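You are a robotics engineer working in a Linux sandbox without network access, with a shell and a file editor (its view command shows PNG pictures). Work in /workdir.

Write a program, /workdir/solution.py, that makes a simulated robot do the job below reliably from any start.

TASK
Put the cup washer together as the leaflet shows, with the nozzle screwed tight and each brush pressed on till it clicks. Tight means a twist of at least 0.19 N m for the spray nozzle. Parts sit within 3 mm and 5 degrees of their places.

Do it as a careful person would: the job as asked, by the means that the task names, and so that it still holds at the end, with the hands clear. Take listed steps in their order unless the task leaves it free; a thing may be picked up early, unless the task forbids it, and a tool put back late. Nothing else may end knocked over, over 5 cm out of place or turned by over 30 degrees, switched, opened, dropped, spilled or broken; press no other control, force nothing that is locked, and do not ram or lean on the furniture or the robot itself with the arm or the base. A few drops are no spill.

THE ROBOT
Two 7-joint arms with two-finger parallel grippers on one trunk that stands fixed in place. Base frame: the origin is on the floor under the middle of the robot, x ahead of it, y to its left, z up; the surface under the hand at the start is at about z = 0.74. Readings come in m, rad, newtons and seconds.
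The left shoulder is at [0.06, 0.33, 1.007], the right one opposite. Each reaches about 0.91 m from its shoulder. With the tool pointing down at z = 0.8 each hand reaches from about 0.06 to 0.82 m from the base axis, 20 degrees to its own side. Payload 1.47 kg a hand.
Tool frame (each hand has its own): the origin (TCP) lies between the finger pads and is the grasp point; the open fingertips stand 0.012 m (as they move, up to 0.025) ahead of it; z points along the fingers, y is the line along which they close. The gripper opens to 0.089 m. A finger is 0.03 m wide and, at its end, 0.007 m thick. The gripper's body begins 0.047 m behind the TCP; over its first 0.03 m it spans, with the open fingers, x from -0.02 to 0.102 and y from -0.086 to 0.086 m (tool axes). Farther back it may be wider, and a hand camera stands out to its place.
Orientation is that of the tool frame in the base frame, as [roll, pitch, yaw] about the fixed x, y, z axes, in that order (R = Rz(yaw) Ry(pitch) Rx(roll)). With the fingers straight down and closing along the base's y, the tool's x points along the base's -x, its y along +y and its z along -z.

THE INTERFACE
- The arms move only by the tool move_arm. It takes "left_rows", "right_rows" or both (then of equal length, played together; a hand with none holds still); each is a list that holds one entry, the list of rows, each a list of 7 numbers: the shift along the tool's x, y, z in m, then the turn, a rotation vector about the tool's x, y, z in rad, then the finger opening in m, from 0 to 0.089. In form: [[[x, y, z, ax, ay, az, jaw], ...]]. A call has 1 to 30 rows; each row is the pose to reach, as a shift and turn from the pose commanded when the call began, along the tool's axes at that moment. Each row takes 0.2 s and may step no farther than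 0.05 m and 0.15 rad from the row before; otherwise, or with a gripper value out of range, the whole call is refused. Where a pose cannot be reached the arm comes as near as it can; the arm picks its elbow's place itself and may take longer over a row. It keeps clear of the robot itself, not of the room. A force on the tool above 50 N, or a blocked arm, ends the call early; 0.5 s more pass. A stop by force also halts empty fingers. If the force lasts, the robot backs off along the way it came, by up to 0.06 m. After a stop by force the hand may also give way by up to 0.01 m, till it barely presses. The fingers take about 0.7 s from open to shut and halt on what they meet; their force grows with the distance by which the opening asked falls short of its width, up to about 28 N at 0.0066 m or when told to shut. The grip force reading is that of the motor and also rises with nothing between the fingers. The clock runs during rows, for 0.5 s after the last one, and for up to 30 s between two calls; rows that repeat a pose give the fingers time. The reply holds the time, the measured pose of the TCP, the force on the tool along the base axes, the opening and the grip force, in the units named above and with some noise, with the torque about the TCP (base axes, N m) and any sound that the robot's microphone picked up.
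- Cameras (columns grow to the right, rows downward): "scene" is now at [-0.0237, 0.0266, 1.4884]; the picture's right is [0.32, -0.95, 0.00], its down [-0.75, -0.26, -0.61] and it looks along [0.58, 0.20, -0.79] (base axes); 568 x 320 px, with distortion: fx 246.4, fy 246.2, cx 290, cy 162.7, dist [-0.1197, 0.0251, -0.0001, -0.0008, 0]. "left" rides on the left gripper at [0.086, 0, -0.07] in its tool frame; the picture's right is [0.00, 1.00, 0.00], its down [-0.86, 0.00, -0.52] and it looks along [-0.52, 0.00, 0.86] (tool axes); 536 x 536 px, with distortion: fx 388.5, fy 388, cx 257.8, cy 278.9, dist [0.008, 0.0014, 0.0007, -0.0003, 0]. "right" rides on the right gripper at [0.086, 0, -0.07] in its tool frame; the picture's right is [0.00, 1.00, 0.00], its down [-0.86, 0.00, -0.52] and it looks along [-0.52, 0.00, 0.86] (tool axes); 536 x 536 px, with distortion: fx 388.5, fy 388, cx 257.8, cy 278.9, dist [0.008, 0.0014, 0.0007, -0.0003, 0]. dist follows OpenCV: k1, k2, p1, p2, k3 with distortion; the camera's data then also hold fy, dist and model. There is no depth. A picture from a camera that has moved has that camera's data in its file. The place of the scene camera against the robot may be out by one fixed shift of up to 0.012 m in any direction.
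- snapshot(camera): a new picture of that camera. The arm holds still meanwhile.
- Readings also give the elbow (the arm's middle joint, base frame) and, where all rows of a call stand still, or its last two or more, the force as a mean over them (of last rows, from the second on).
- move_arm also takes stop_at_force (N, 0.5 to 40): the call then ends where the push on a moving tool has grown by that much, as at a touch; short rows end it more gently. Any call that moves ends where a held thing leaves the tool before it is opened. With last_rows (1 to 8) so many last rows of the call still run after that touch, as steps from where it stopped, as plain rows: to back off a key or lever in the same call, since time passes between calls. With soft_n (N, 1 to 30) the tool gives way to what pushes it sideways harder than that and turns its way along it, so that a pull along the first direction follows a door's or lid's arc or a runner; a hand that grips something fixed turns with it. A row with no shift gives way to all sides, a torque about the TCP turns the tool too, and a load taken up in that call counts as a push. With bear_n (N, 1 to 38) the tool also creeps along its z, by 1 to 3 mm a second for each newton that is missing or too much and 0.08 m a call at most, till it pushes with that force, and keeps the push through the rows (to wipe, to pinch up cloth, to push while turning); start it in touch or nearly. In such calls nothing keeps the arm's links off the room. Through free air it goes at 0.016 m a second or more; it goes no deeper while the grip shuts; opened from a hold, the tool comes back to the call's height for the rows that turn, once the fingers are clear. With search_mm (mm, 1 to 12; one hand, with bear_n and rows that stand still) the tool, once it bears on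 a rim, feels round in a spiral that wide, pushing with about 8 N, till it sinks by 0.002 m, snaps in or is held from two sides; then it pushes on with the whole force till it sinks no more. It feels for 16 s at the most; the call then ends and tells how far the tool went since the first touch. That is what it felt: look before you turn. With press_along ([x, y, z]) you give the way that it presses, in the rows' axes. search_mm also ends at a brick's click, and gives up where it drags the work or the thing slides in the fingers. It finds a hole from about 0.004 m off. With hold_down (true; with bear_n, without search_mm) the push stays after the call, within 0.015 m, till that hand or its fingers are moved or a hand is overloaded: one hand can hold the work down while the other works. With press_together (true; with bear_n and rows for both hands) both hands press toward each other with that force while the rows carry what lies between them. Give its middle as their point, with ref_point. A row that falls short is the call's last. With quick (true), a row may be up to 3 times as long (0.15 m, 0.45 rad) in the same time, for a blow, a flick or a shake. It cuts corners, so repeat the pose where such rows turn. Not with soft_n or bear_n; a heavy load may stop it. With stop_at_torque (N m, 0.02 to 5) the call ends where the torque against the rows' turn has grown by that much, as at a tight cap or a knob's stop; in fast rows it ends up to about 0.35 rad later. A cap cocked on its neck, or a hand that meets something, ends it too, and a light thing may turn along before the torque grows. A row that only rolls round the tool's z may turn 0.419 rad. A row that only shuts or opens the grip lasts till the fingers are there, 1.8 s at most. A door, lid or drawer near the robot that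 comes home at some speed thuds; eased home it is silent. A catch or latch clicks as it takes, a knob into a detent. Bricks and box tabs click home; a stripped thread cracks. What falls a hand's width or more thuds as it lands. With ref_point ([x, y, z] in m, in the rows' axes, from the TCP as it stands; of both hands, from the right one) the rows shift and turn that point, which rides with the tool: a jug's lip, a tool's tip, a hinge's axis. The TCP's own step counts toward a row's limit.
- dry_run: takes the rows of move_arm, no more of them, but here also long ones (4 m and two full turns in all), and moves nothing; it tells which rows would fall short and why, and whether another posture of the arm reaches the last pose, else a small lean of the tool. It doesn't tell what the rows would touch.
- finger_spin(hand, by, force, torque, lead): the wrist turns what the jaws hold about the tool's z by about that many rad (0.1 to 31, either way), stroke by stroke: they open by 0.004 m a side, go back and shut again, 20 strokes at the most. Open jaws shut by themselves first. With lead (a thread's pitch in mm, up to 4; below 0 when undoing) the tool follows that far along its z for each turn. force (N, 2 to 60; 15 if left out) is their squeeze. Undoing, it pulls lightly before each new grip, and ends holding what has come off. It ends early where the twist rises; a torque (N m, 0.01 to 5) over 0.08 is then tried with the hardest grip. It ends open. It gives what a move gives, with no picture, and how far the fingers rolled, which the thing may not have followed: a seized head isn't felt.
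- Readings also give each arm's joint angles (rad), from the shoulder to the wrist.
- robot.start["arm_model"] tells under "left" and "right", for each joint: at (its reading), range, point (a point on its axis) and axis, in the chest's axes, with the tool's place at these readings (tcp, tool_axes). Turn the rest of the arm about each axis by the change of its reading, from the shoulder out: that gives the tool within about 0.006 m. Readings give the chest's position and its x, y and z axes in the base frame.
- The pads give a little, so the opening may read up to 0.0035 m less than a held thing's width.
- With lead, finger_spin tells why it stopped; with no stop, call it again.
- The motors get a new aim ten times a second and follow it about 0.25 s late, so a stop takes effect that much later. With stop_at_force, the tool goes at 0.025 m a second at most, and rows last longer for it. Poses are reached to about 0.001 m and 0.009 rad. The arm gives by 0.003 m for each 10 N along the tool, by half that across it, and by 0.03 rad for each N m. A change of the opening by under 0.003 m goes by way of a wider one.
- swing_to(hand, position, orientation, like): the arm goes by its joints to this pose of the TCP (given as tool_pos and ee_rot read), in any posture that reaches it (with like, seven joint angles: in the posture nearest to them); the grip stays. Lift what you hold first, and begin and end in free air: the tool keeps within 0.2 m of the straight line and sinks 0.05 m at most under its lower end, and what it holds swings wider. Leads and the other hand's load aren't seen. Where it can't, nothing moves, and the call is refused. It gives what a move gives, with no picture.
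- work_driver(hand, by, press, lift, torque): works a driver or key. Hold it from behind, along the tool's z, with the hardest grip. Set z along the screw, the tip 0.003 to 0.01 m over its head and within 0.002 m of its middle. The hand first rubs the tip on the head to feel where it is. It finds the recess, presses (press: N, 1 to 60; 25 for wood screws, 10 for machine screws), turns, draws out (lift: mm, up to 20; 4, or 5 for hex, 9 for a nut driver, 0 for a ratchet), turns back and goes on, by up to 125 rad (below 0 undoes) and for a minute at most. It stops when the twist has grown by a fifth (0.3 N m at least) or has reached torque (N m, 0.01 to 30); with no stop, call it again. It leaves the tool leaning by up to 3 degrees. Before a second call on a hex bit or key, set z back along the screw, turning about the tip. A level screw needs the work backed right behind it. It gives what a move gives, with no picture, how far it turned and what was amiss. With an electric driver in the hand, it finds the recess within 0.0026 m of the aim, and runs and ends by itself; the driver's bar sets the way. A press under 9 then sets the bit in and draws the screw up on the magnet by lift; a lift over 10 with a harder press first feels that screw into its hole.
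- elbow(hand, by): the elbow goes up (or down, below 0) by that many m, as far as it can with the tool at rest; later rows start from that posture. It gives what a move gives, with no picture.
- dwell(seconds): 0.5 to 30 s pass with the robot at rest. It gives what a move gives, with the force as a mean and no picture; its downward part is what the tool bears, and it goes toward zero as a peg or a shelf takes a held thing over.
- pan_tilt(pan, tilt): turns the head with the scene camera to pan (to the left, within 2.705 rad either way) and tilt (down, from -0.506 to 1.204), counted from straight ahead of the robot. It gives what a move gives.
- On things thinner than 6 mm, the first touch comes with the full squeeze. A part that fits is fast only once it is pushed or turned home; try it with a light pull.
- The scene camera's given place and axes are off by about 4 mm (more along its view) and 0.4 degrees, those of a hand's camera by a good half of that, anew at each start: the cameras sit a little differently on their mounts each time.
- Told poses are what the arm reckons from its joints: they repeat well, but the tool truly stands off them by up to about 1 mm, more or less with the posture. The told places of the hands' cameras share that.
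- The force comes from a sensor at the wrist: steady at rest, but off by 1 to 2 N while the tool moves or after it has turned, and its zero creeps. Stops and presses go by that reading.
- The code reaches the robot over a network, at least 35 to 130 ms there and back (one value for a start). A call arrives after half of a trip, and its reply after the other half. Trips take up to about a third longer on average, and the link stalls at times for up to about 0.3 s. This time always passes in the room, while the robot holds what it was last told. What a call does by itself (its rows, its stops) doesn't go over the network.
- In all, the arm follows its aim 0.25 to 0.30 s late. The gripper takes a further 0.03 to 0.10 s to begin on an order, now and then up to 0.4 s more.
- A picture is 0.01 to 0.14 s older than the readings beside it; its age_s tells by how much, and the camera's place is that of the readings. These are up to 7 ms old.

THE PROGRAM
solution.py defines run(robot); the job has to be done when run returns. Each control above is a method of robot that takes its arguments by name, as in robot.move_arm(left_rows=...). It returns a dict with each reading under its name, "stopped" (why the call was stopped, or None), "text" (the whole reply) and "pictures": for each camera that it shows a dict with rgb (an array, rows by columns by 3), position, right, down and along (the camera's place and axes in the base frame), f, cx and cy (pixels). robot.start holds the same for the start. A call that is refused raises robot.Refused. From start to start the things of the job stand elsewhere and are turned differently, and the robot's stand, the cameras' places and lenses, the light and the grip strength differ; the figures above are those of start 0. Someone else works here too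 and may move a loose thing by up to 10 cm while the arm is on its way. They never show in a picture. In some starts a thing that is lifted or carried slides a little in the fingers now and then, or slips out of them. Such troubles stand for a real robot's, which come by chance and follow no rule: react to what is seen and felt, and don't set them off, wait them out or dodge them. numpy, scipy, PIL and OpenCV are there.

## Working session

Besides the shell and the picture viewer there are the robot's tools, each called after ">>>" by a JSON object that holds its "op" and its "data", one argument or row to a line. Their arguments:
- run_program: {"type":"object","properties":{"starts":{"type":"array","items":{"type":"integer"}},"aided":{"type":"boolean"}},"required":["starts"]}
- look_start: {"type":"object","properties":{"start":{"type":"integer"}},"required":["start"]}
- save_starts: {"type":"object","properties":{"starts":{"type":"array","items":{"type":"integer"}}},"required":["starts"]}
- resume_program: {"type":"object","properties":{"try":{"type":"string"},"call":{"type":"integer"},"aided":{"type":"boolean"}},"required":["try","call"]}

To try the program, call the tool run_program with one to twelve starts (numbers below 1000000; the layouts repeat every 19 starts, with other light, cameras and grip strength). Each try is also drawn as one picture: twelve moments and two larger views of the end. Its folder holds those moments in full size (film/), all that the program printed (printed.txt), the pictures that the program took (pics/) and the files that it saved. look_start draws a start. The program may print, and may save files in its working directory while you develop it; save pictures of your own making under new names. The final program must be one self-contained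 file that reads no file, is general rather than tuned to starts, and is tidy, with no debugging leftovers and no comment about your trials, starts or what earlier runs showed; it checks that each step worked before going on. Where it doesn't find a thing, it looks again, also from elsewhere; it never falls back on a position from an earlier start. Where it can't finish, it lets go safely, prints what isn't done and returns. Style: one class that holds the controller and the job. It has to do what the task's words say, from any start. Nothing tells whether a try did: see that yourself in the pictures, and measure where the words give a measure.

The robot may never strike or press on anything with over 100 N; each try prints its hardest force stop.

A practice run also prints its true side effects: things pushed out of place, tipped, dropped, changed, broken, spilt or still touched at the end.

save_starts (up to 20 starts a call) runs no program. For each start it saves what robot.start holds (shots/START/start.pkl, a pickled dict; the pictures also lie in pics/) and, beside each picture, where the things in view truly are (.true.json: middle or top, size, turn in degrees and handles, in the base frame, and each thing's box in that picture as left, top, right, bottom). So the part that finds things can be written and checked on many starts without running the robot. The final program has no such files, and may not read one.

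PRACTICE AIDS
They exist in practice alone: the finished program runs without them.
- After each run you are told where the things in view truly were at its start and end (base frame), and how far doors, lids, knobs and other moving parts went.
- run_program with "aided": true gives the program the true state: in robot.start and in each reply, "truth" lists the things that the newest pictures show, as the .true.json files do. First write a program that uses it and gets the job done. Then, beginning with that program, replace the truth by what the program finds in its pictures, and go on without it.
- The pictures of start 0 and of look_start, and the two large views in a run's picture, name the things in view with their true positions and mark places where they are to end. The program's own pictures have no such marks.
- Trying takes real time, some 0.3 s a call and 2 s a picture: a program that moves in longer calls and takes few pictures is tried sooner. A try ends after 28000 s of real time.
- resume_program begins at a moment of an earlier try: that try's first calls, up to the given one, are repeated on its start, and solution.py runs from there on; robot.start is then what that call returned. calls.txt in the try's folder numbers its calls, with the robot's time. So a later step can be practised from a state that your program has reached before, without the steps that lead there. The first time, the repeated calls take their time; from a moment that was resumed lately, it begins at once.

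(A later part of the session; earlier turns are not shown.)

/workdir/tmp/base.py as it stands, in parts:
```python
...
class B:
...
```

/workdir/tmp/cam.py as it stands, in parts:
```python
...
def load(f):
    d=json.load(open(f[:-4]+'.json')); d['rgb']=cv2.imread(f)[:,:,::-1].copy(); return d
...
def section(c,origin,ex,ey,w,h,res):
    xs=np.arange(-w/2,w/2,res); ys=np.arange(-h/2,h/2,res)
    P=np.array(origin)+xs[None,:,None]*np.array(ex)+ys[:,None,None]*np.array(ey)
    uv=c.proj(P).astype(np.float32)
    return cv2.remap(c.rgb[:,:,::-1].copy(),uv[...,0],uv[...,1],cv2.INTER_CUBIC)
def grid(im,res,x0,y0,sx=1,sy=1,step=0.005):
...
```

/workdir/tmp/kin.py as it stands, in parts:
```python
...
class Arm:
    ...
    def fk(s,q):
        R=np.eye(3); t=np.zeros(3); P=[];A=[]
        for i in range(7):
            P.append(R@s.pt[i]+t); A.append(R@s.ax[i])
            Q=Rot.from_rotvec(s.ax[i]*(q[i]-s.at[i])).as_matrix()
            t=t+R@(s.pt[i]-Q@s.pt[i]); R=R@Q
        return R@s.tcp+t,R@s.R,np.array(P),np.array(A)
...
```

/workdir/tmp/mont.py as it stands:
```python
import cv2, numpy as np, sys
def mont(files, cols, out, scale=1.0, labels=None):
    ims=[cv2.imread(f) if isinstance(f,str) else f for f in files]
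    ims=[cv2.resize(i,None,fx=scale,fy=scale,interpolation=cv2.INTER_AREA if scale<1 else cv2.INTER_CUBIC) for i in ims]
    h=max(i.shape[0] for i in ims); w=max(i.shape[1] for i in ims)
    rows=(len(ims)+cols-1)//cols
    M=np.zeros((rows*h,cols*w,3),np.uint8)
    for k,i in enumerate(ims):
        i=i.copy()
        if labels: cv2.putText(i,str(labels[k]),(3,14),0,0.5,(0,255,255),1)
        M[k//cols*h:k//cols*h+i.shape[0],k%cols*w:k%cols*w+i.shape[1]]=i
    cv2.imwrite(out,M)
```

View /workdir/tmp/a.png

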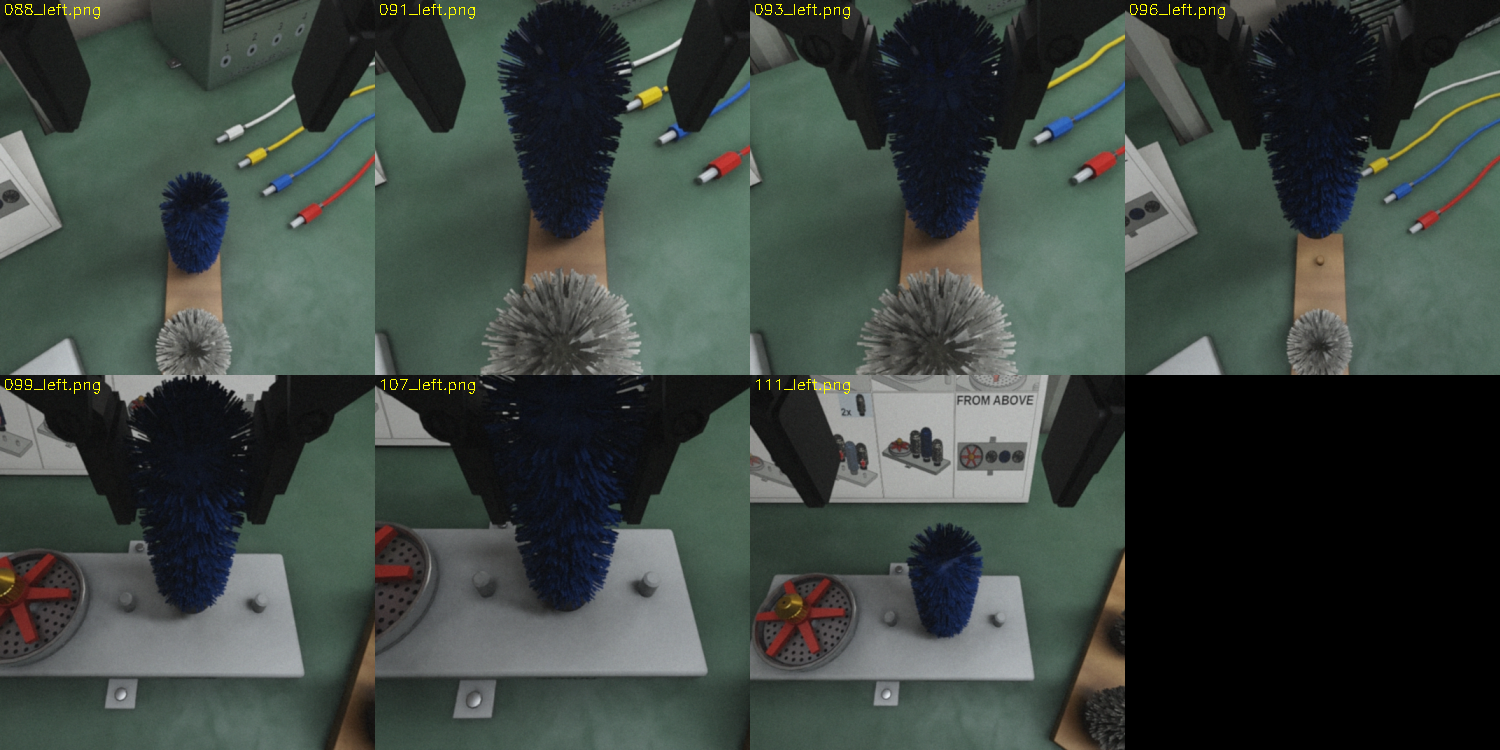

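```bash
cd /workdir; python3 - <<'E'
import sys,glob,pickle; sys.path.insert(0,'tmp')
from mont import *; from cam import *
ims=[]; B={}
for i in range(19):
    th={}
    for c in ['scene','left','right']:
        for t in json.load(open(f'shots/{i}/pics/000_{c}.true.json'))['things']: th[t['name']]=t
    for k,n in enumerate(['red','blue','yellow','white']):
        pl=th.get(n+' line plug')
        if pl: break
    P=np.array(pl['centre'][:2])+[-0.0255-0.054*k,0.536]; B[i]=P.tolist()
    print(i,P, 'tall',np.round(th['tall brush']['centre'][:2]-P,3),'nozzle',np.round(th['spray nozzle']['centre'][:2]-P,3),'strainer',np.round(th['round strainer']['centre'][:2]-P,3))
    c=Cam(f'shots/{i}/pics/000_left.png')
    im=section(c,[P[0],P[1]-0.05,0.756],[0,-1,0],[-1,0,0],0.47,0.3,0.001)
    cv2.circle(im,(235-50,150),51,(0,255,0),1)
    ims.append(im)
json.dump(B,open('tmp/posts.json','w'))
mont(ims,5,'tmp/a.png',0.6,list(range(19)))
E
```

```text
0 [0.5745 0.403 ] tall [-0.015 -0.302] nozzle [-0.17  -0.379] strainer [-0.108  0.087]
1 [0.5245 0.303 ] tall [ 0.056 -0.385] nozzle [-0.09   0.084] strainer [-0.205  0.084]
2 [0.5745 0.403 ] tall [ 0.033 -0.317] nozzle [-0.048 -0.422] strainer [-0.174  0.067]
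3 [0.6745 0.353 ] tall [ 0.073 -0.392] nozzle [-0.236  0.107] strainer [-0.139  0.09 ]Traceback (most recent call last):
  File "<stdin>", line 11, in <module>
TypeError: 'NoneType' object is not subscriptable
```

View /workdir/tmp/a.png

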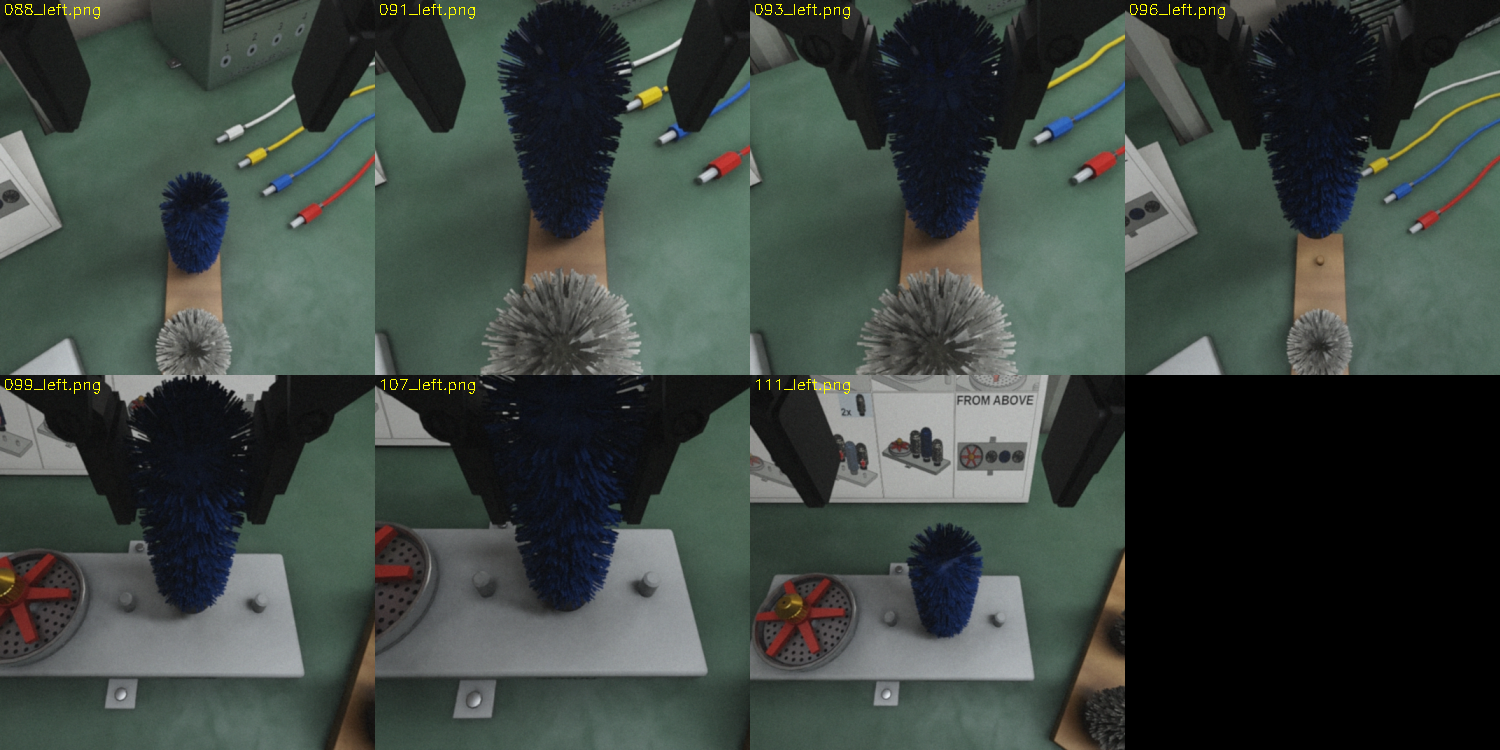

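```bash
cd /workdir; python3 - <<'E'
import sys,glob,pickle; sys.path.insert(0,'tmp')
from mont import *; from cam import *
ims=[]; B={}
for i in range(19):
    th={}
    for c in ['scene','left','right']:
        for t in json.load(open(f'shots/{i}/pics/000_{c}.true.json'))['things']: th[t['name']]=t
    P=None
    for k,n in enumerate(['red','blue','yellow','white']):
        pl=th.get(n+' line plug')
        if pl: P=np.array(pl['centre'][:2])+[-0.0255-0.054*k,0.536]; break
    c=Cam(f'shots/{i}/pics/000_left.png')
    if P is None:
        im=cv2.cvtColor(section(c,[0.6,0.35,0.77],[0,-1,0],[-1,0,0],0.4,0.3,0.001),cv2.COLOR_BGR2GRAY)
        ci=cv2.HoughCircles(im,cv2.HOUGH_GRADIENT,1,50,param1=60,param2=15,minRadius=46,maxRadius=53)[0][0]
        P=np.array([0.75-ci[1]/1000,0.55-ci[0]/1000]); print('hough',P); P=np.round((P-[0.5245,0.303])/0.05)*0.05+[0.5245,0.303]
    B[i]=P.tolist()
    print(i,P, 'tall',np.round(th['tall brush']['centre'][:2]-P,3),'nozzle',np.round(th['spray nozzle']['centre'][:2]-P,3),'strainer',np.round(th['round strainer']['centre'][:2]-P,3))
    im=section(c,[P[0],P[1]-0.05,0.756],[0,-1,0],[-1,0,0],0.47,0.3,0.001)
    cv2.circle(im,(235-50,150),51,(0,255,0),1)
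    ims.append(im)
json.dump(B,open('tmp/posts.json','w'))
mont(ims,5,'tmp/b.png',0.6,list(range(19)))
E
```

```text
0 [0.5745 0.403 ] tall [-0.015 -0.302] nozzle [-0.17  -0.379] strainer [-0.108  0.087]
1 [0.5245 0.303 ] tall [ 0.056 -0.385] nozzle [-0.09   0.084] strainer [-0.205  0.084]
2 [0.5745 0.403 ] tall [ 0.033 -0.317] nozzle [-0.048 -0.422] strainer [-0.174  0.067]
3 [0.6745 0.353 ] tall [ 0.073 -0.392] nozzle [-0.236  0.107] strainer [-0.139  0.09 ]
hough [0.6565     0.30650002]
4 [0.6745 0.303 ] tall [-0.025 -0.332] nozzle [-0.097 -0.187] strainer [-0.155  0.001]
5 [0.5745 0.303 ] tall [ 0.072 -0.288] nozzle [ 0.076 -0.423] strainer [-0.227  0.097]
6 [0.6245 0.403 ] tall [-0.021 -0.315] nozzle [-0.206 -0.15 ] strainer [-0.202  0.078]
7 [0.6245 0.353 ] tall [ 0.072 -0.304] nozzle [-0.217 -0.123] strainer [-0.166  0.027]
8 [0.6245 0.403 ] tall [ 0.03  -0.315] nozzle [-0.046 -0.46 ] strainer [-0.17   0.084]
9 [0.5745 0.353 ] tall [ 0.013 -0.399] nozzle [-0.224 -0.241] strainer [-0.152  0.078]
10 [0.6245 0.303 ] tall [-0.039 -0.292] nozzle [ 0.064 -0.292] strainer [-0.151  0.1  ]
hough [0.6785     0.35050002]
11 [0.6745 0.353 ] tall [ 0.068 -0.369] nozzle [-0.017 -0.288] strainer [-0.159  0.051]
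12 [0.5745 0.353 ] tall [ 0.022 -0.319] nozzle [-0.208 -0.18 ] strainer [-0.188  0.024]
13 [0.6245 0.403 ] tall [-0.042 -0.358] nozzle [-0.082 -0.2  ] strainer [-0.169  0.123]
hough [0.6795 0.3535]
14 [0.6745 0.353 ] tall [ 0.046 -0.388] nozzle [-0.104 -0.163] strainer [-0.194  0.057]
15 [0.6245 0.303 ] tall [ 0.007 -0.369] nozzle [-0.227 -0.147] strainer [-0.163  0.082]
hough [0.6725 0.4485]
16 [0.6745 0.453 ] tall [ 0.077 -0.359] nozzle [-0.223  0.039] strainer [-0.143  0.079]
17 [0.6245 0.353 ] tall [-0.011 -0.33 ] nozzle [-0.224 -0.187] strainer [-0.175  0.062]
18 [0.5245 0.353 ] tall [ 0.008 -0.383] nozzle [-0.191 -0.189] strainer [-0.146  0.103]
```

View /workdir/tmp/b.png

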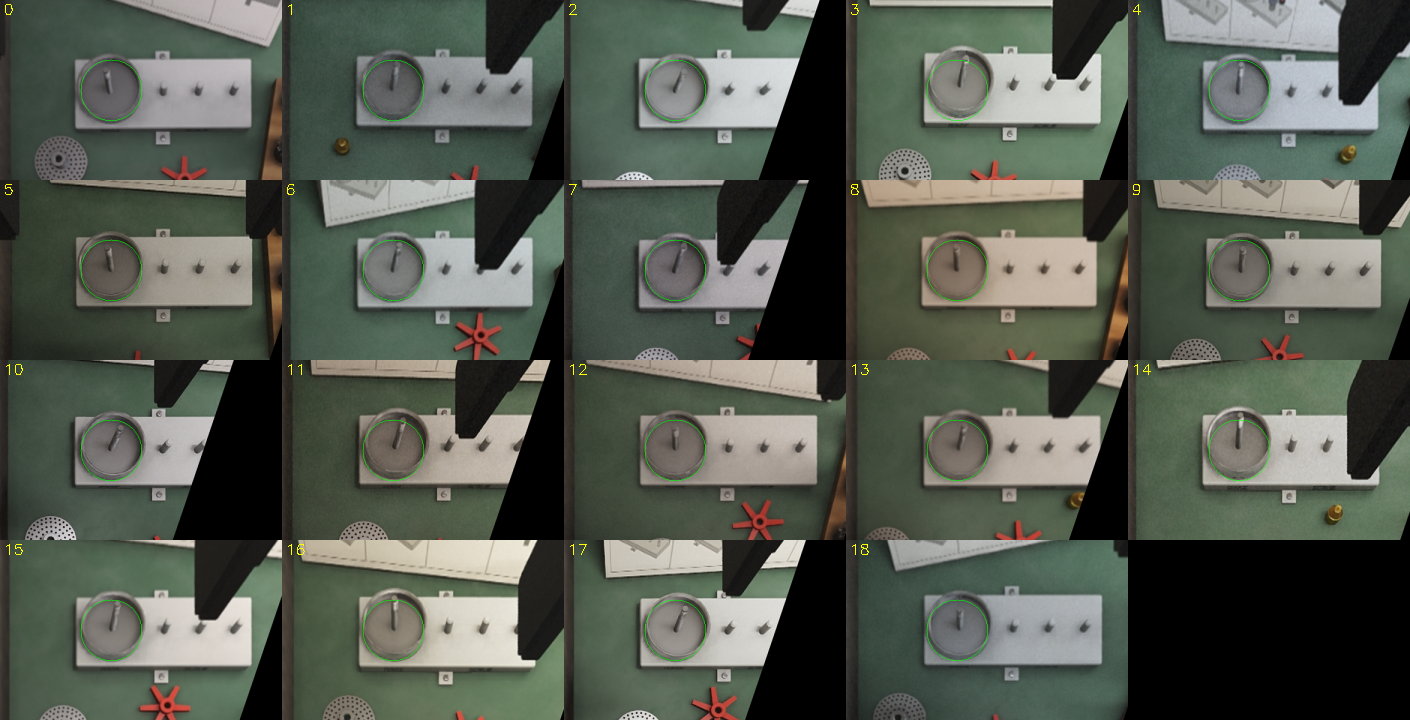

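```bash
cd /workdir; python3 - <<'E'
import sys,glob,pickle; sys.path.insert(0,'tmp')
from mont import *; from cam import *
B=json.load(open('tmp/posts.json'))
for i,uv,tb in ((0,(354,60),[(488,70),(300,69)]),(4,(320,60),[(391,135)]),(6,(303,60),[(337,135)]),(3,(305,60),[(346,150)]),(8,(344,20),[(468,49)])):
    c=Cam(f'shots/{i}/pics/000_left.png'); print(i,'wall',c.hit(np.array(uv,float),0.0)[:2]-B[str(i)],'corner',c.hit(np.array(tb,float),0.74)[:,:2]-B[str(i)])
ims=[]
for i in (4,5,8,15):
    c=Cam(f'shots/{i}/pics/000_scene.png'); P=B[str(i)]
    im=section(c,[P[0]+0.1,P[1]-0.4,0.74],[0,-1,0],[-1,0,0],1.2,0.9,0.002)
    ims.append(grid(im,0.002,0.2,0.55,-1,-1,0.05))
mont([ims[1],ims[3]],2,'tmp/a.png')
E
```

```text
0 wall [-0.26603697  0.20143983] corner [[-0.27854409  0.17291371]
 [-0.27946831 -0.01241868]]
4 wall [-0.32114228  0.19928999] corner [[-0.27788278  0.17250842]]
6 wall [-0.32426889  0.20518591] corner [[-0.27488148  0.17253131]]
3 wall [-0.32888341  0.19873432] corner [[-0.26762118  0.17193135]]
8 wall [-0.3243014   0.20174808] corner [[-0.27181809  0.17381882]]
```

View /workdir/tmp/a.png

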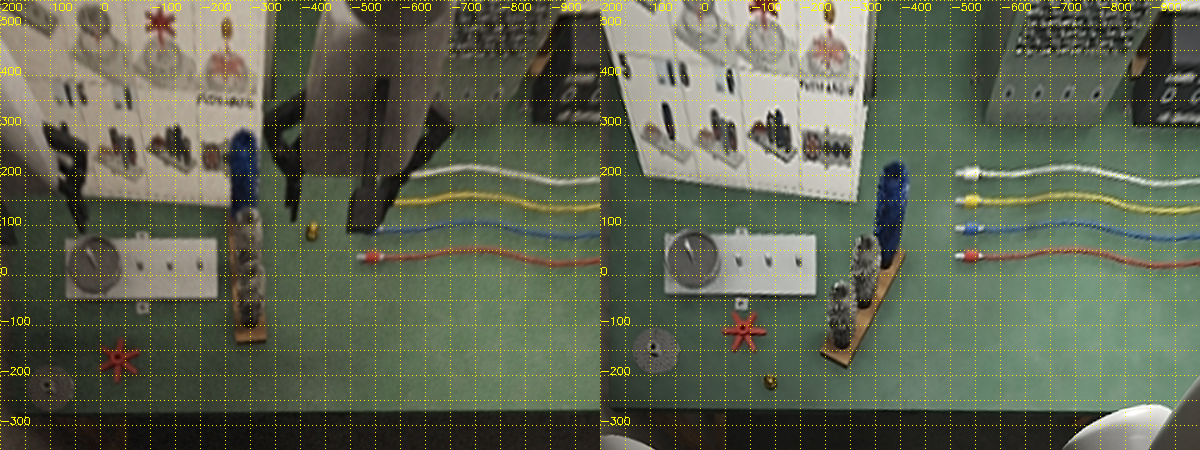

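```bash
cd /workdir; cat > tmp/aided.py <<'E'
import numpy as np, cv2, json
from scipy.spatial.transform import Rotation
rad=np.radians
TABLE=0.74
UP=np.array([0,0,1.])
def attitude(heading,tilt=0.):
    return Rotation.from_euler('ZY',[heading,-tilt]).as_matrix()@np.diag([1.,-1,-1])
def tip(w): return np.interp(w,[0,0.024,0.035,0.05,0.07,0.089],[0.025,0.0252,0.0244,0.0228,0.0185,0.012])
POSTS=%POSTS%
class J:
    def __init__(s,robot):
        s.robot=robot; s.state=robot.start; s.jaw={'left':0.089,'right':0.089}; s.aim={}; s.k=0
        for h in s.jaw: s.aim[h]=s.pose(h)
        s.T={}; s.upd(robot.start)
    def upd(s,o):
        if 'truth' in o: s.truth=o['truth']
    def call(s,n,**k):
        s.state=getattr(s.robot,n)(**k); s.upd(s.state)
        ex=[l[:150] for l in s.state['text'].split('\n') if not l.startswith(('time_s','left_','right_','chest','head','stops so far')) and 'joints allow' not in l and 'changed by as much' not in l]
        if ex: print('   !',s.state['time_s'],ex)
        e=s.state['left_elbow']; s.minel=min(getattr(s,'minel',9),e[2]); s.maxely=max(getattr(s,'maxely',-9),e[1]); s.j7=max(getattr(s,'j7',0),abs(s.state['left_joint angles'][6])) if s.state['time_s']>12 else 0
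        return s.state
    def pose(s,h):
        return np.array(s.state[h+'_tool_pos']),Rotation.from_euler('xyz',s.state[h+'_ee_rot']).as_matrix()
    def angles(s,h,R):
        fore=s.pose(h)[0]-0.247*R[:,2]-s.state[h+'_elbow']
        guess=np.arctan2(fore[1],fore[0])+s.state[h+'_joint angles'][6]*(1 if h=='left' else -1)
        hd=np.arctan2(R[0,1],-R[1,1]); hd+=2*np.pi*np.round((guess-hd)/(2*np.pi))
        return hd,np.arctan2(R[2,0],-R[2,2])
    def move(s,h,pos=None,heading=None,tilt=None,jaw=None,step=0.04,hold=1,**k):
        p0,R0=s.aim[h]; h0,t0=s.angles(h,R0)
        a=np.r_[p0,h0,t0]; b=a.copy()
        if pos is not None: b[:3]=pos
        if heading is not None: b[3]=heading
        if tilt is not None: b[4]=tilt
        if jaw is not None: s.jaw[h]=jaw
        n=int(np.ceil(max(1,np.linalg.norm((b-a)[:3])/step,np.linalg.norm((b-a)[3:])/0.13)))
        way=[a+(b-a)*i/n for i in range(1,n+1)]+[b]*hold
        while way:
            cnt=30 if abs(b[3]-a[3])<2.8 else 20
            part,way=way[:cnt],way[cnt:]
            p0,R0=s.aim[h]
            rows=[[*(R0.T@(w[:3]-p0)),*Rotation.from_matrix(R0.T@attitude(*w[3:])).as_rotvec(),s.jaw[h]] for w in part]
            o=s.call('move_arm',**{h+'_rows':[np.array(rows).tolist()]},**k)
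            s.aim[h]=(part[-1][:3],attitude(*part[-1][3:]))
            if o['stopped'] or 'out of reach' in o['text']:
                s.aim[h]=s.pose(h); return False
        if np.linalg.norm(s.pose(h)[0]-s.aim[h][0])>0.002:
            print('   resync',np.round(s.pose(h)[0]-s.aim[h][0],4)); s.aim[h]=s.pose(h)
        return True
    def still(s,h,n=1,jaw=None,**k):
        if jaw is not None: s.jaw[h]=jaw
        o=s.call('move_arm',**{h+'_rows':[[[0,0,0,0,0,0,s.jaw[h]]]*n]},**k)
        if k: s.aim[h]=s.pose(h)
        return o
    def snap(s,c,tag):
        o=s.robot.snapshot(camera=c); s.upd(o); p=o['pictures'][c]; s.k+=1
        cv2.imwrite(f'd{s.k:03d}_{tag}.png',p['rgb'][:,:,::-1])
        d={k:(np.asarray(v).tolist()) for k,v in p.items() if k!='rgb'}
        d.update(truth=o['truth'],tool=s.state[c+'_tool_pos'],rot=s.state[c+'_ee_rot'],width=s.state[c+'_gripper_width'],post=s.post.tolist())
        json.dump(d,open(f'd{s.k:03d}_{tag}.json','w'))
    def get(s,name,near=None):
        c=[t for t in s.truth if t['name']==name]
        if near is not None: c.sort(key=lambda t:np.linalg.norm(np.array(t['centre'][:2])-near[:2]))
        return c[0] if c else None
    def stretch(s,h,p,R):
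        w=p-0.2467*R[:,2]-[0.06,0.33 if h=='left' else -0.33,1.007]
        al=w@R[:,2]; return np.hypot(al,np.linalg.norm(w-al*R[:,2])-0.0767)
    def clearance(s,p,R,jaw,cyl):
        w=jaw/2
        S=[(x,sg*y,z,r) for sg in(1,-1) for x,y,z,r in((0.01,w+0.003,0.018,0.006),(-0.01,w+0.003,0.018,0.006),(0.006,w+0.01,-0.01,0.012),(-0.006,w+0.01,-0.01,0.012),(0,w+0.024,-0.04,0.018),(0,w+0.022,-0.065,0.02),(0,0.028,-0.11,0.04),(0.087,0.008,-0.062,0.016),(0.055,0.008,-0.062,0.016),(0.08,0.005,-0.09,0.022))]
        S+=[(0,0,-0.15,0.045),(0,0,-0.2,0.05),(0,0,-0.26,0.055)]
        S=np.array(S); P=p+S[:,:3]@R.T
        d=[s.post[1]+0.197-P[:,1]]
        d.append(np.where(P[:,1]>s.post[1]-0.31,(s.post[0]+0.12+(P[:,2]-TABLE)*0.5-P[:,0])*0.9,1))
        for x,y,r,top in cyl:
            a=np.hypot(P[:,0]-x,P[:,1]-y)-r; b=P[:,2]-top
            d.append(np.where((a<0)&(b<0),np.maximum(a,b),np.hypot(np.maximum(a,0),np.maximum(b,0))))
        return (np.array(d)-S[:,3]).min()
    def plan(s,h,pt,ahead,jaw,cyl,prefer,tilts=(0,10,20,30),rise=0.1):
        best=None; az=np.arctan2(pt[1]-0.33,pt[0]-0.06)
        for t in rad(tilts):
            for hd in az+rad(np.arange(-130,151,10)):
                R=attitude(hd,t); p=pt-ahead*R[:,2]
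                if max(s.stretch(h,p,R),s.stretch(h,p+rise*UP,R))>0.632: continue
                c=s.clearance(p,R,jaw,cyl)
                cost=100*max(0,0.025-c)+2*t+0.1*abs(hd-prefer)
                if best is None or cost<best[0]: best=(cost,hd,t,c)
        print('  plan',np.round(np.degrees(best[1:3])),round(best[3],3)); return best[1:3]
    def cyls(s,skip=None):
        c=[(*b['centre'][:2],0.0245,b['foot_top_z'][1]) for b in s.brushes if b is not skip]
        return c+[(*s.post,0.012,0.815)]
    def travel(s,h,p,hd,t,z,jaw=None):
        q=s.aim[h][0]
        if q[2]<z-0.002: s.move(h,[q[0],q[1],z],hold=0)
        s.move(h,[p[0],p[1],max(z,p[2])],hd,t,jaw)
        if p[2]<z: s.move(h,p)
    def rep(s,tag,name):
        t=s.get(name,s.pose('left')[0]); p,R=s.pose('left')
        print('  ',tag,s.state['time_s'],'tcp',p,'w',s.state['left_gripper_width'],'g',s.state['left_grip_force'],'rel',t and np.round(R.T@(t['centre']-p),4),t and (t['centre'],t['yaw'],t['tilt']))
    def small(s,name,gz,jaw,seat,pr):
        L='left'; print(name); tag=name.split()[1]
        t=s.known[name]
        for k in range(3):
            pt=np.r_[t['centre'][:2],TABLE+gz]
            hd,tl=s.plan(L,pt,0.025,jaw,s.cyls(),pr,rise=0.08)
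            p=pt-0.025*attitude(hd,tl)[:,2]
            s.travel(L,p+0.08*UP,hd,tl,0.96,jaw); s.snap(L,tag+'_hover')
            t=s.get(name) or t
            if np.linalg.norm(t['centre'][:2]-pt[:2])>0.002: print('  MOVED',pt,t); continue
            s.move(L,p+0.022*UP); s.snap(L,tag+'_near')
            t=s.get(name) or t
            if np.linalg.norm(t['centre'][:2]-pt[:2])>0.002: print('  MOVED near',pt,t); continue
            break
        s.move(L,p,step=0.004,stop_at_force=5); s.still(L,1,0.0); s.snap(L,tag+'_grip'); s.rep('grip',name)
        rel=s.get(name)['centre'][:2]-s.pose(L)[0][:2]
        s.move(L,p+0.075*UP,step=0.02); s.snap(L,tag+'_lift'); s.rep('lift',name)
        far=pt[1]<s.post[1]-0.22
        hd2=rad(-90) if hd<0 else rad(90)
        if tag=='star': hd2=hd+rad((90-t['yaw']+30)%60-30); hd2+=np.round((rad(-90 if hd<0 else 90)-hd2)/rad(60))*rad(60)
        if tag=='nozzle': hd2=rad(90)
        if tl>0: hd2=rad(0)
        off=attitude(hd2,tl)[:,2]*0.025
        top=np.r_[s.post,0.803+gz]-off
        s.travel(L,top+0.01*UP,hd2,tl,0.96 if far else 0.84); s.snap(L,tag+'_over'); s.rep('over',name)
        t=s.get(name)
        if s.state['left_gripper_width']<0.015 or t is None: print('  LOST'); return False
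        top[:2]+=s.post-t['centre'][:2]
        s.move(L,top+0.004*UP)
        s.move(L,top-(0.803-seat+0.002)*UP,step=0.002,stop_at_force=3.5); s.snap(L,tag+'_down'); s.rep('down',name)
        if tag=='nozzle':
            if tl>0: s.still(L,1,0.04); s.move(L,s.aim[L][0]+0.03*UP); s.move(L,np.r_[s.post,0.85],rad(90),0); s.move(L,np.r_[s.post,0.825])
            for i in range(5):
                o=s.call('finger_spin',hand=L,by=31.0,force=15,torque=0.26,lead=1.5); s.aim[L]=s.pose(L); s.rep('spin',name); s.rep('    ','rinser star')
                if o['stopped'] or 'stopped' in o['text']: break
        s.still(L,1,0.04); s.move(L,s.aim[L][0]+0.09*UP); s.snap(L,tag+'_done'); s.rep('done',name)
        return True
    def brush(s,b,peg,hd2):
        L='left'; name=b['name']; print(name); tag=name.split()[0]
        for k in range(3):
            top=b['foot_top_z'][1]; pt=np.r_[b['centre'][:2],top-0.022]
            hd,tl=s.plan(L,pt,0.0,0.08,s.cyls(b),rad(-20),rise=0.06)
            s.travel(L,pt+0.07*UP,hd,tl,0.96,0.08); s.snap(L,tag+'_hover')
            t=s.get(name,pt) or b
            if np.linalg.norm(t['centre'][:2]-pt[:2])>0.002: print('  MOVED',pt,t); b.update(t); continue
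            break
        s.move(L,pt,step=0.01); s.snap(L,tag+'_near'); s.still(L,1,0.0); s.snap(L,tag+'_grip'); s.rep('grip',name)
        s.move(L,pt+0.03*UP,step=0.006); s.snap(L,tag+'_lift'); s.rep('lift',name)
        if hd2 is None: hd2=hd
        P=np.r_[s.post+[0,-0.0875-0.0575*peg],pt[2]]
        s.travel(L,P+0.028*UP,hd2,tl,pt[2]+0.04 if tag=='tall' else pt[2]+0.17); s.snap(L,tag+'_over'); s.rep('over',name)
        t=s.get(name,P)
        if s.state['left_gripper_width']<0.03 or t is None: print('  LOST'); return False
        s.move(L,P-0.002*UP,step=0.002,stop_at_force=4); s.rep('down',name)
        s.still(L,6,bear_n=12,press_along=(attitude(hd2,tl).T@-UP).tolist()); s.snap(L,tag+'_down'); s.rep('press',name)
        s.still(L,1,0.07); s.move(L,P+0.1*UP); s.snap(L,tag+'_done'); s.rep('done',name)
        b['centre']=P.tolist()
        return True
    def run(s):
        L='left'
        st=s.get('round strainer')['centre']
        s.post=np.array(min(POSTS,key=lambda r:np.hypot(r[0]-st[0],r[1]-st[1]))[2:])
        p=s.aim['right'][0]; s.move('right',[p[0],p[1],max(p[2],1.05)],hold=0)
        s.move('right',[0.36,-0.42,1.1],rad(120)*np.sign(s.angles('right',s.aim['right'][1])[0]),0)
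        p=s.aim[L][0]; s.move(L,[p[0],min(p[1]-0.04,0.33),1.1],hold=0)
        s.known={}; seen={}
        for P in ([0.48,0.28,1.12],[s.post[0]-0.09,s.post[1]-0.03,1.12],[s.post[0]-0.09,s.post[1]-0.32,1.12]):
            s.move(L,P,0,rad(20)); s.snap(L,'survey')
            for t in s.truth: seen[t['name'],tuple(t['centre'])]=t; s.known[t['name']]=t
        s.brushes=sorted([t for t in seen.values() if t['name'] in('tall brush','short brush')],key=lambda t:-t['centre'][0])
        print('post',s.post,[(t['name'],t['centre']) for t in seen.values() if 'plug' not in t['name']])
        s.move(L,np.r_[s.post,1.0],rad(-120),0)
        for hd in (-120,-30,60,140):
            s.move(L,np.r_[s.post,0.90],rad(hd),0); s.snap(L,'base')
        ok=s.small('round strainer',0.0045,0.042,0.760,rad(-90)) and s.small('rinser star',0.0098,0.036,0.776,rad(-90)) and s.small('spray nozzle',0.002,0.044,0.796,rad(90))
        ok=ok and s.brush(s.brushes[0],1,None) and s.brush(s.brushes[1],0,rad(90)) and s.brush(s.brushes[2],2,rad(-90))
        if not ok:
            s.move(L,s.aim[L][0]*[1,1,0]+1.0*UP,jaw=0.089); 
        s.move(L,[s.post[0]-0.09,s.post[1]-0.15,1.12],0,rad(20),0.089); s.snap(L,'end')
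        print('END',ok,'elbow',s.minel,s.maxely,'J7',s.j7,[(t['name'],t['centre'],t['yaw'],t['tilt']) for t in s.truth if 'plug' not in t['name']] if not ok else '')
def run(robot):
    J(robot).run()
E
python3 - <<'E'
import json
B=json.load(open('tmp/posts.json')); rows=[]
for i in range(19):
    t=[t for t in json.load(open(f'shots/{i}/pics/000_scene.true.json'))['things'] if t['name']=='round strainer'][0]
    rows.append([*t['centre'][:2],round(B[str(i)][0],4),round(B[str(i)][1],4)])
open('solution.py','w').write(open('tmp/aided.py').read().replace('%POSTS%',str(rows)))
E
```

```text
(no output)
```

>>> {"op": "run_program", "data": {
  "starts": [3],
  "aided": true
}}

```text
start 3: the program ran to its end; ended at 290 s after 139 calls; force stops 0; side effects: none; picture: runs/009_start3/film.png
truly, at the start (base frame, m): round strainer middle [0.535, 0.443, 0.748], turned 99.0 degrees; rinser star middle [0.516, 0.294, 0.748], turned -66.0 degrees; spray nozzle middle [0.439, 0.46, 0.751], turned 133.0 degrees; short brush middle [0.583, 0.025, 0.818], turned 69.0 degrees; tall brush middle [0.747, -0.039, 0.836], turned 69.0 degrees; short brush middle [0.665, -0.007, 0.818], turned 69.0 degrees; brush rest middle [0.665, -0.007, 0.755], turned -111.0 degrees; red line plug middle [0.7, -0.183, 0.748], turned -18.0 degrees
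truly, at the end (base frame, m): round strainer middle [0.676, 0.353, 0.768], turned 95.0 degrees; rinser star middle [0.674, 0.353, 0.784], turned -120.0 degrees; spray nozzle middle [0.675, 0.353, 0.803], turned -180.0 degrees; short brush middle [0.675, 0.149, 0.819], turned -1.0 degrees; tall brush middle [0.675, 0.207, 0.836], turned 69.0 degrees; short brush middle [0.675, 0.265, 0.819], turned 178.0 degrees; brush rest middle [0.665, -0.007, 0.755], turned -111.0 degrees; cup washer leaflet middle [0.919, 0.295, 0.873], turned -90.0 degrees
lan [-18.  30.] 0.056
   grip 217.9 tcp [ 0.7468 -0.0388  0.8938] w 0.0488 g 28.0 rel [-0.0287  0.0001  0.0502] ([0.747, -0.039, 0.836], 69.0, 0)
   lift 220.1 tcp [ 0.7463 -0.0394  0.9237] w 0.0488 g 27.7 rel [-0.029   0.0006  0.0499] ([0.746, -0.04, 0.866], 69.0, 0)
   over 224.4 tcp [0.6738 0.208  0.9218] w 0.0488 g 27.8 rel [-0.0293  0.0012  0.0498] ([0.673, 0.207, 0.864], 69.0, 0)
   down 228.6 tcp [0.675  0.2076 0.8951] w 0.0488 g 28.1 rel [-0.0289  0.0005  0.0504] ([0.675, 0.207, 0.837], 69.0, 0)
   ! 230.4 ['heard: snap']
   press 230.4 tcp [0.6753 0.2075 0.8937] w 0.0488 g 28.3 rel [-0.029   0.0005  0.0499] ([0.675, 0.207, 0.836], 69.0, 0)
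   resync [-0.0001 -0.0009 -0.0081]
   done 233.8 tcp [0.6744 0.2071 0.9859] w 0.0695 g 0.0 rel [-0.0746 -0.0003  0.13  ] ([0.675, 0.207, 0.836], 69.0, 0)
short brush
  plan [-19.  10.] 0.056
   grip 241.7 tcp [ 0.6643 -0.0061  0.8582] w 0.0488 g 27.6 rel [-0.0063 -0.0001  0.0397] ([0.665, -0.006, 0.818], 69.0, 0)
   lift 243.8 tcp [ 0.6648 -0.0059  0.8881] w 0.0488 g 27.5 rel [-0.0067  0.0002  0.0395] ([0.665, -0.006, 0.848], 69.0, 0)
   over 250.9 tcp [0.6738 0.2668 0.8863] w 0.0488 g 27.0 rel [-0.0059  0.0002  0.0399] ([0.674, 0.268, 0.846], 177.0, 0)
   down 253.5 tcp [0.6743 0.2658 0.8759] w 0.0488 g 27.9 rel [-0.0057 -0.0004  0.0395] ([0.674, 0.267, 0.836], 178.0, 1)
   ! 255.3 ['heard: snap']
   press 255.3 tcp [0.6753 0.2639 0.8586] w 0.0488 g 28.0 rel [-0.0059 -0.0003  0.0392] ([0.675, 0.265, 0.819], 178.0, 0)
   resync [-0.0015  0.0033 -0.003 ]
   done 258.7 tcp [0.673  0.2688 0.956 ] w 0.0695 g 0.1 rel [-0.0277  0.0021  0.1342] ([0.675, 0.265, 0.819], 178.0, 0)
short brush
  plan [-20.   0.] 0.099
   grip 268.9 tcp [0.5841 0.0241 0.8587] w 0.0488 g 27.5 rel [-0.0013 -0.0003  0.0407] ([0.583, 0.025, 0.818], 69.0, 0)
   lift 271.0 tcp [0.5843 0.0242 0.8886] w 0.0488 g 27.8 rel [-0.0016 -0.0002  0.0406] ([0.583, 0.025, 0.848], 69.0, 0)
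   over 277.0 tcp [0.675  0.1505 0.8863] w 0.0488 g 27.8 rel [-0.0005 -0.      0.0403] ([0.675, 0.151, 0.846], -1.0, 0)
   down 281.4 tcp [0.6752 0.1496 0.8599] w 0.0488 g 28.6 rel [-0.0007  0.0003  0.0399] ([0.675, 0.15, 0.82], -1.0, 1)
   ! 283.2 ['heard: snap']
   press 283.2 tcp [0.6755 0.1482 0.8586] w 0.0488 g 28.3 rel [-0.0009  0.0006  0.0396] ([0.675, 0.149, 0.819], -1.0, 0)
   resync [-0.0002  0.0015 -0.0078]
   done 286.8 tcp [0.6743 0.152  0.9512] w 0.0695 g 0.1 rel [ 0.0023 -0.0002  0.1322] ([0.675, 0.149, 0.819], -1.0, 0)
END True elbow 1.1631 0.412 J7 2.918
```

```bash
cd /workdir; d=$(ls -d runs/* | tail -1); ls $d | head -8; cut -c1-220 $d/printed.txt | head -42
```

```text
calls.txt
d001_survey.json
d001_survey.png
d002_survey.json
d002_survey.png
d003_survey.json
d003_survey.png
d004_base.json
post [0.6745 0.353 ] [('round strainer', [0.535, 0.443, 0.748]), ('rinser star', [0.516, 0.294, 0.748]), ('spray nozzle', [0.439, 0.46, 0.751]), ('short brush', [0.583, 0.025, 0.818]), ('tall brush', [0.747, -0.039, 0.83
round strainer
  plan [-87.   0.] 0.052
   grip 47.1 tcp [0.5349 0.443  0.7697] w 0.0245 g 27.5 rel [-0.0001  0.0009  0.0217] ([0.534, 0.443, 0.748], 99.0, 0)
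   lift 48.8 tcp [0.5348 0.443  0.8445] w 0.0245 g 27.7 rel [-0.0012  0.0007  0.0215] ([0.534, 0.444, 0.823], 99.0, 0)
   over 50.9 tcp [0.6738 0.3524 0.8424] w 0.0245 g 28.2 rel [-0.0006  0.0008  0.0214] ([0.673, 0.353, 0.821], 96.0, 0)
   down 57.9 tcp [0.6762 0.3525 0.7897] w 0.0245 g 28.1 rel [-0.0005  0.0002  0.0217] ([0.676, 0.353, 0.768], 95.0, 0)
   done 60.4 tcp [0.6761 0.3526 0.8798] w 0.0396 g 0.3 rel [-0.0004  0.0003  0.1118] ([0.676, 0.353, 0.768], 95.0, 0)
rinser star
  plan [-95.   0.] 0.102
   grip 69.7 tcp [0.5159 0.294  0.7747] w 0.0245 g 27.4 rel [0.     0.0009 0.0267] ([0.515, 0.294, 0.748], -65.0, 0)
   lift 71.5 tcp [0.516  0.2943 0.8501] w 0.0245 g 27.5 rel [0.0003 0.001  0.0271] ([0.515, 0.294, 0.823], -65.0, 0)
   over 73.4 tcp [0.6744 0.3527 0.8476] w 0.0245 g 28.1 rel [0.     0.0005 0.0266] ([0.674, 0.353, 0.821], -89.0, 0)
   down 78.8 tcp [0.6756 0.3532 0.8108] w 0.0245 g 27.7 rel [0.0004 0.0003 0.0268] ([0.675, 0.353, 0.784], -89.0, 0)
   done 81.4 tcp [0.6755 0.3525 0.9007] w 0.0396 g 0.1 rel [-0.0002  0.0007  0.1167] ([0.675, 0.353, 0.784], -89.0, 0)
spray nozzle
  plan [29.  0.] 0.025
   grip 93.4 tcp [0.4388 0.4597 0.7668] w 0.024 g 27.6 rel [-0.0002  0.0007  0.0158] ([0.439, 0.459, 0.751], 133.0, 0)
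   lift 95.2 tcp [0.4393 0.4594 0.8415] w 0.024 g 28.1 rel [-0.     -0.0007  0.0155] ([0.439, 0.46, 0.826], 133.0, 0)
   over 98.1 tcp [0.6738 0.3522 0.8393] w 0.024 g 28.1 rel [ 0.0007 -0.0009  0.0153] ([0.673, 0.353, 0.824], -165.0, 0)
   down 101.3 tcp [0.6755 0.3525 0.8252] w 0.024 g 27.7 rel [ 0.0005 -0.0006  0.0162] ([0.675, 0.353, 0.809], -165.0, 0)
   ! 164.3 ['fingers rolled: 20.42', 'strokes: 7']
   spin 164.3 tcp [0.675  0.3532 0.8181] w 0.0372 g 0.0 rel [-0.0001 -0.0002  0.0141] ([0.675, 0.353, 0.804], 107.0, 0)
        164.3 tcp [0.675  0.3532 0.8181] w 0.0372 g 0.0 rel [-0.0002 -0.0002  0.0341] ([0.675, 0.353, 0.784], -89.0, 0)
   ! 207.4 ['fingers rolled: 4.8', 'strokes: 5', 'stopped: the twist at the wrist rose to the torque asked for']
   spin 207.4 tcp [0.6755 0.3536 0.8167] w 0.0364 g 0.1 rel [0.0001 0.0007 0.0137] ([0.675, 0.353, 0.803], -180.0, 0)
        207.4 tcp [0.6755 0.3536 0.8167] w 0.0364 g 0.1 rel [-0.0005  0.0011  0.0327] ([0.674, 0.353, 0.784], -120.0, 0)
   done 209.6 tcp [0.6751 0.3537 0.9068] w 0.0405 g 0.0 rel [0.0013 0.0002 0.1038] ([0.675, 0.353, 0.803], -180.0, 0)
tall brush
  plan [-18.  30.] 0.056
   grip 217.9 tcp [ 0.7468 -0.0388  0.8938] w 0.0488 g 28.0 rel [-0.0287  0.0001  0.0502] ([0.747, -0.039, 0.836], 69.0, 0)
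   lift 220.1 tcp [ 0.7463 -0.0394  0.9237] w 0.0488 g 27.7 rel [-0.029   0.0006  0.0499] ([0.746, -0.04, 0.866], 69.0, 0)
   over 224.4 tcp [0.6738 0.208  0.9218] w 0.0488 g 27.8 rel [-0.0293  0.0012  0.0498] ([0.673, 0.207, 0.864], 69.0, 0)
   down 228.6 tcp [0.675  0.2076 0.8951] w 0.0488 g 28.1 rel [-0.0289  0.0005  0.0504] ([0.675, 0.207, 0.837], 69.0, 0)
   ! 230.4 ['heard: snap']
   press 230.4 tcp [0.6753 0.2075 0.8937] w 0.0488 g 28.3 rel [-0.029   0.0005  0.0499] ([0.675, 0.207, 0.836], 69.0, 0)
   resync [-0.0001 -0.0009 -0.0081]
   done 233.8 tcp [0.6744 0.2071 0.9859] w 0.0695 g 0.0 rel [-0.0746 -0.0003  0.13  ] ([0.675, 0.207, 0.836], 69.0, 0)
short brush
  plan [-19.  10.] 0.056
   grip 241.7 tcp [ 0.6643 -0.0061  0.8582] w 0.0488 g 27.6 rel [-0.0063 -0.0001  0.0397] ([0.665, -0.006, 0.818], 69.0, 0)
   lift 243.8 tcp [ 0.6648 -0.0059  0.8881] w 0.0488 g 27.5 rel [-0.0067  0.0002  0.0395] ([0.665, -0.006, 0.848], 69.0, 0)
```

```bash
cd /workdir; python3 - <<'E'
s=open('solution.py').read()
s=s.replace("""                o=s.call('finger_spin',hand=L,by=31.0""","""                if s.aim[L][0][2]<0.8215: s.move(L,[*s.aim[L][0][:2],0.8215])
                o=s.call('finger_spin',hand=L,by=10.0""")
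s=s.replace("for i in range(5):","for i in range(7):")
s=s.replace("""def run(robot):
    J(robot).run()""","""def run(robot):
    import sys,io
    out=sys.stdout; sys.stdout=open('log.txt','w')
    try: J(robot).run()
    finally:
        sys.stdout.close(); sys.stdout=out
    print(''.join(l[:200] for l in open('log.txt') if 'MOVED' in l or 'LOST' in l or 'END' in l))""")
open('solution.py','w').write(s)
E
cp solution.py tmp/aided_sol.py
```

```text
(no output)
```

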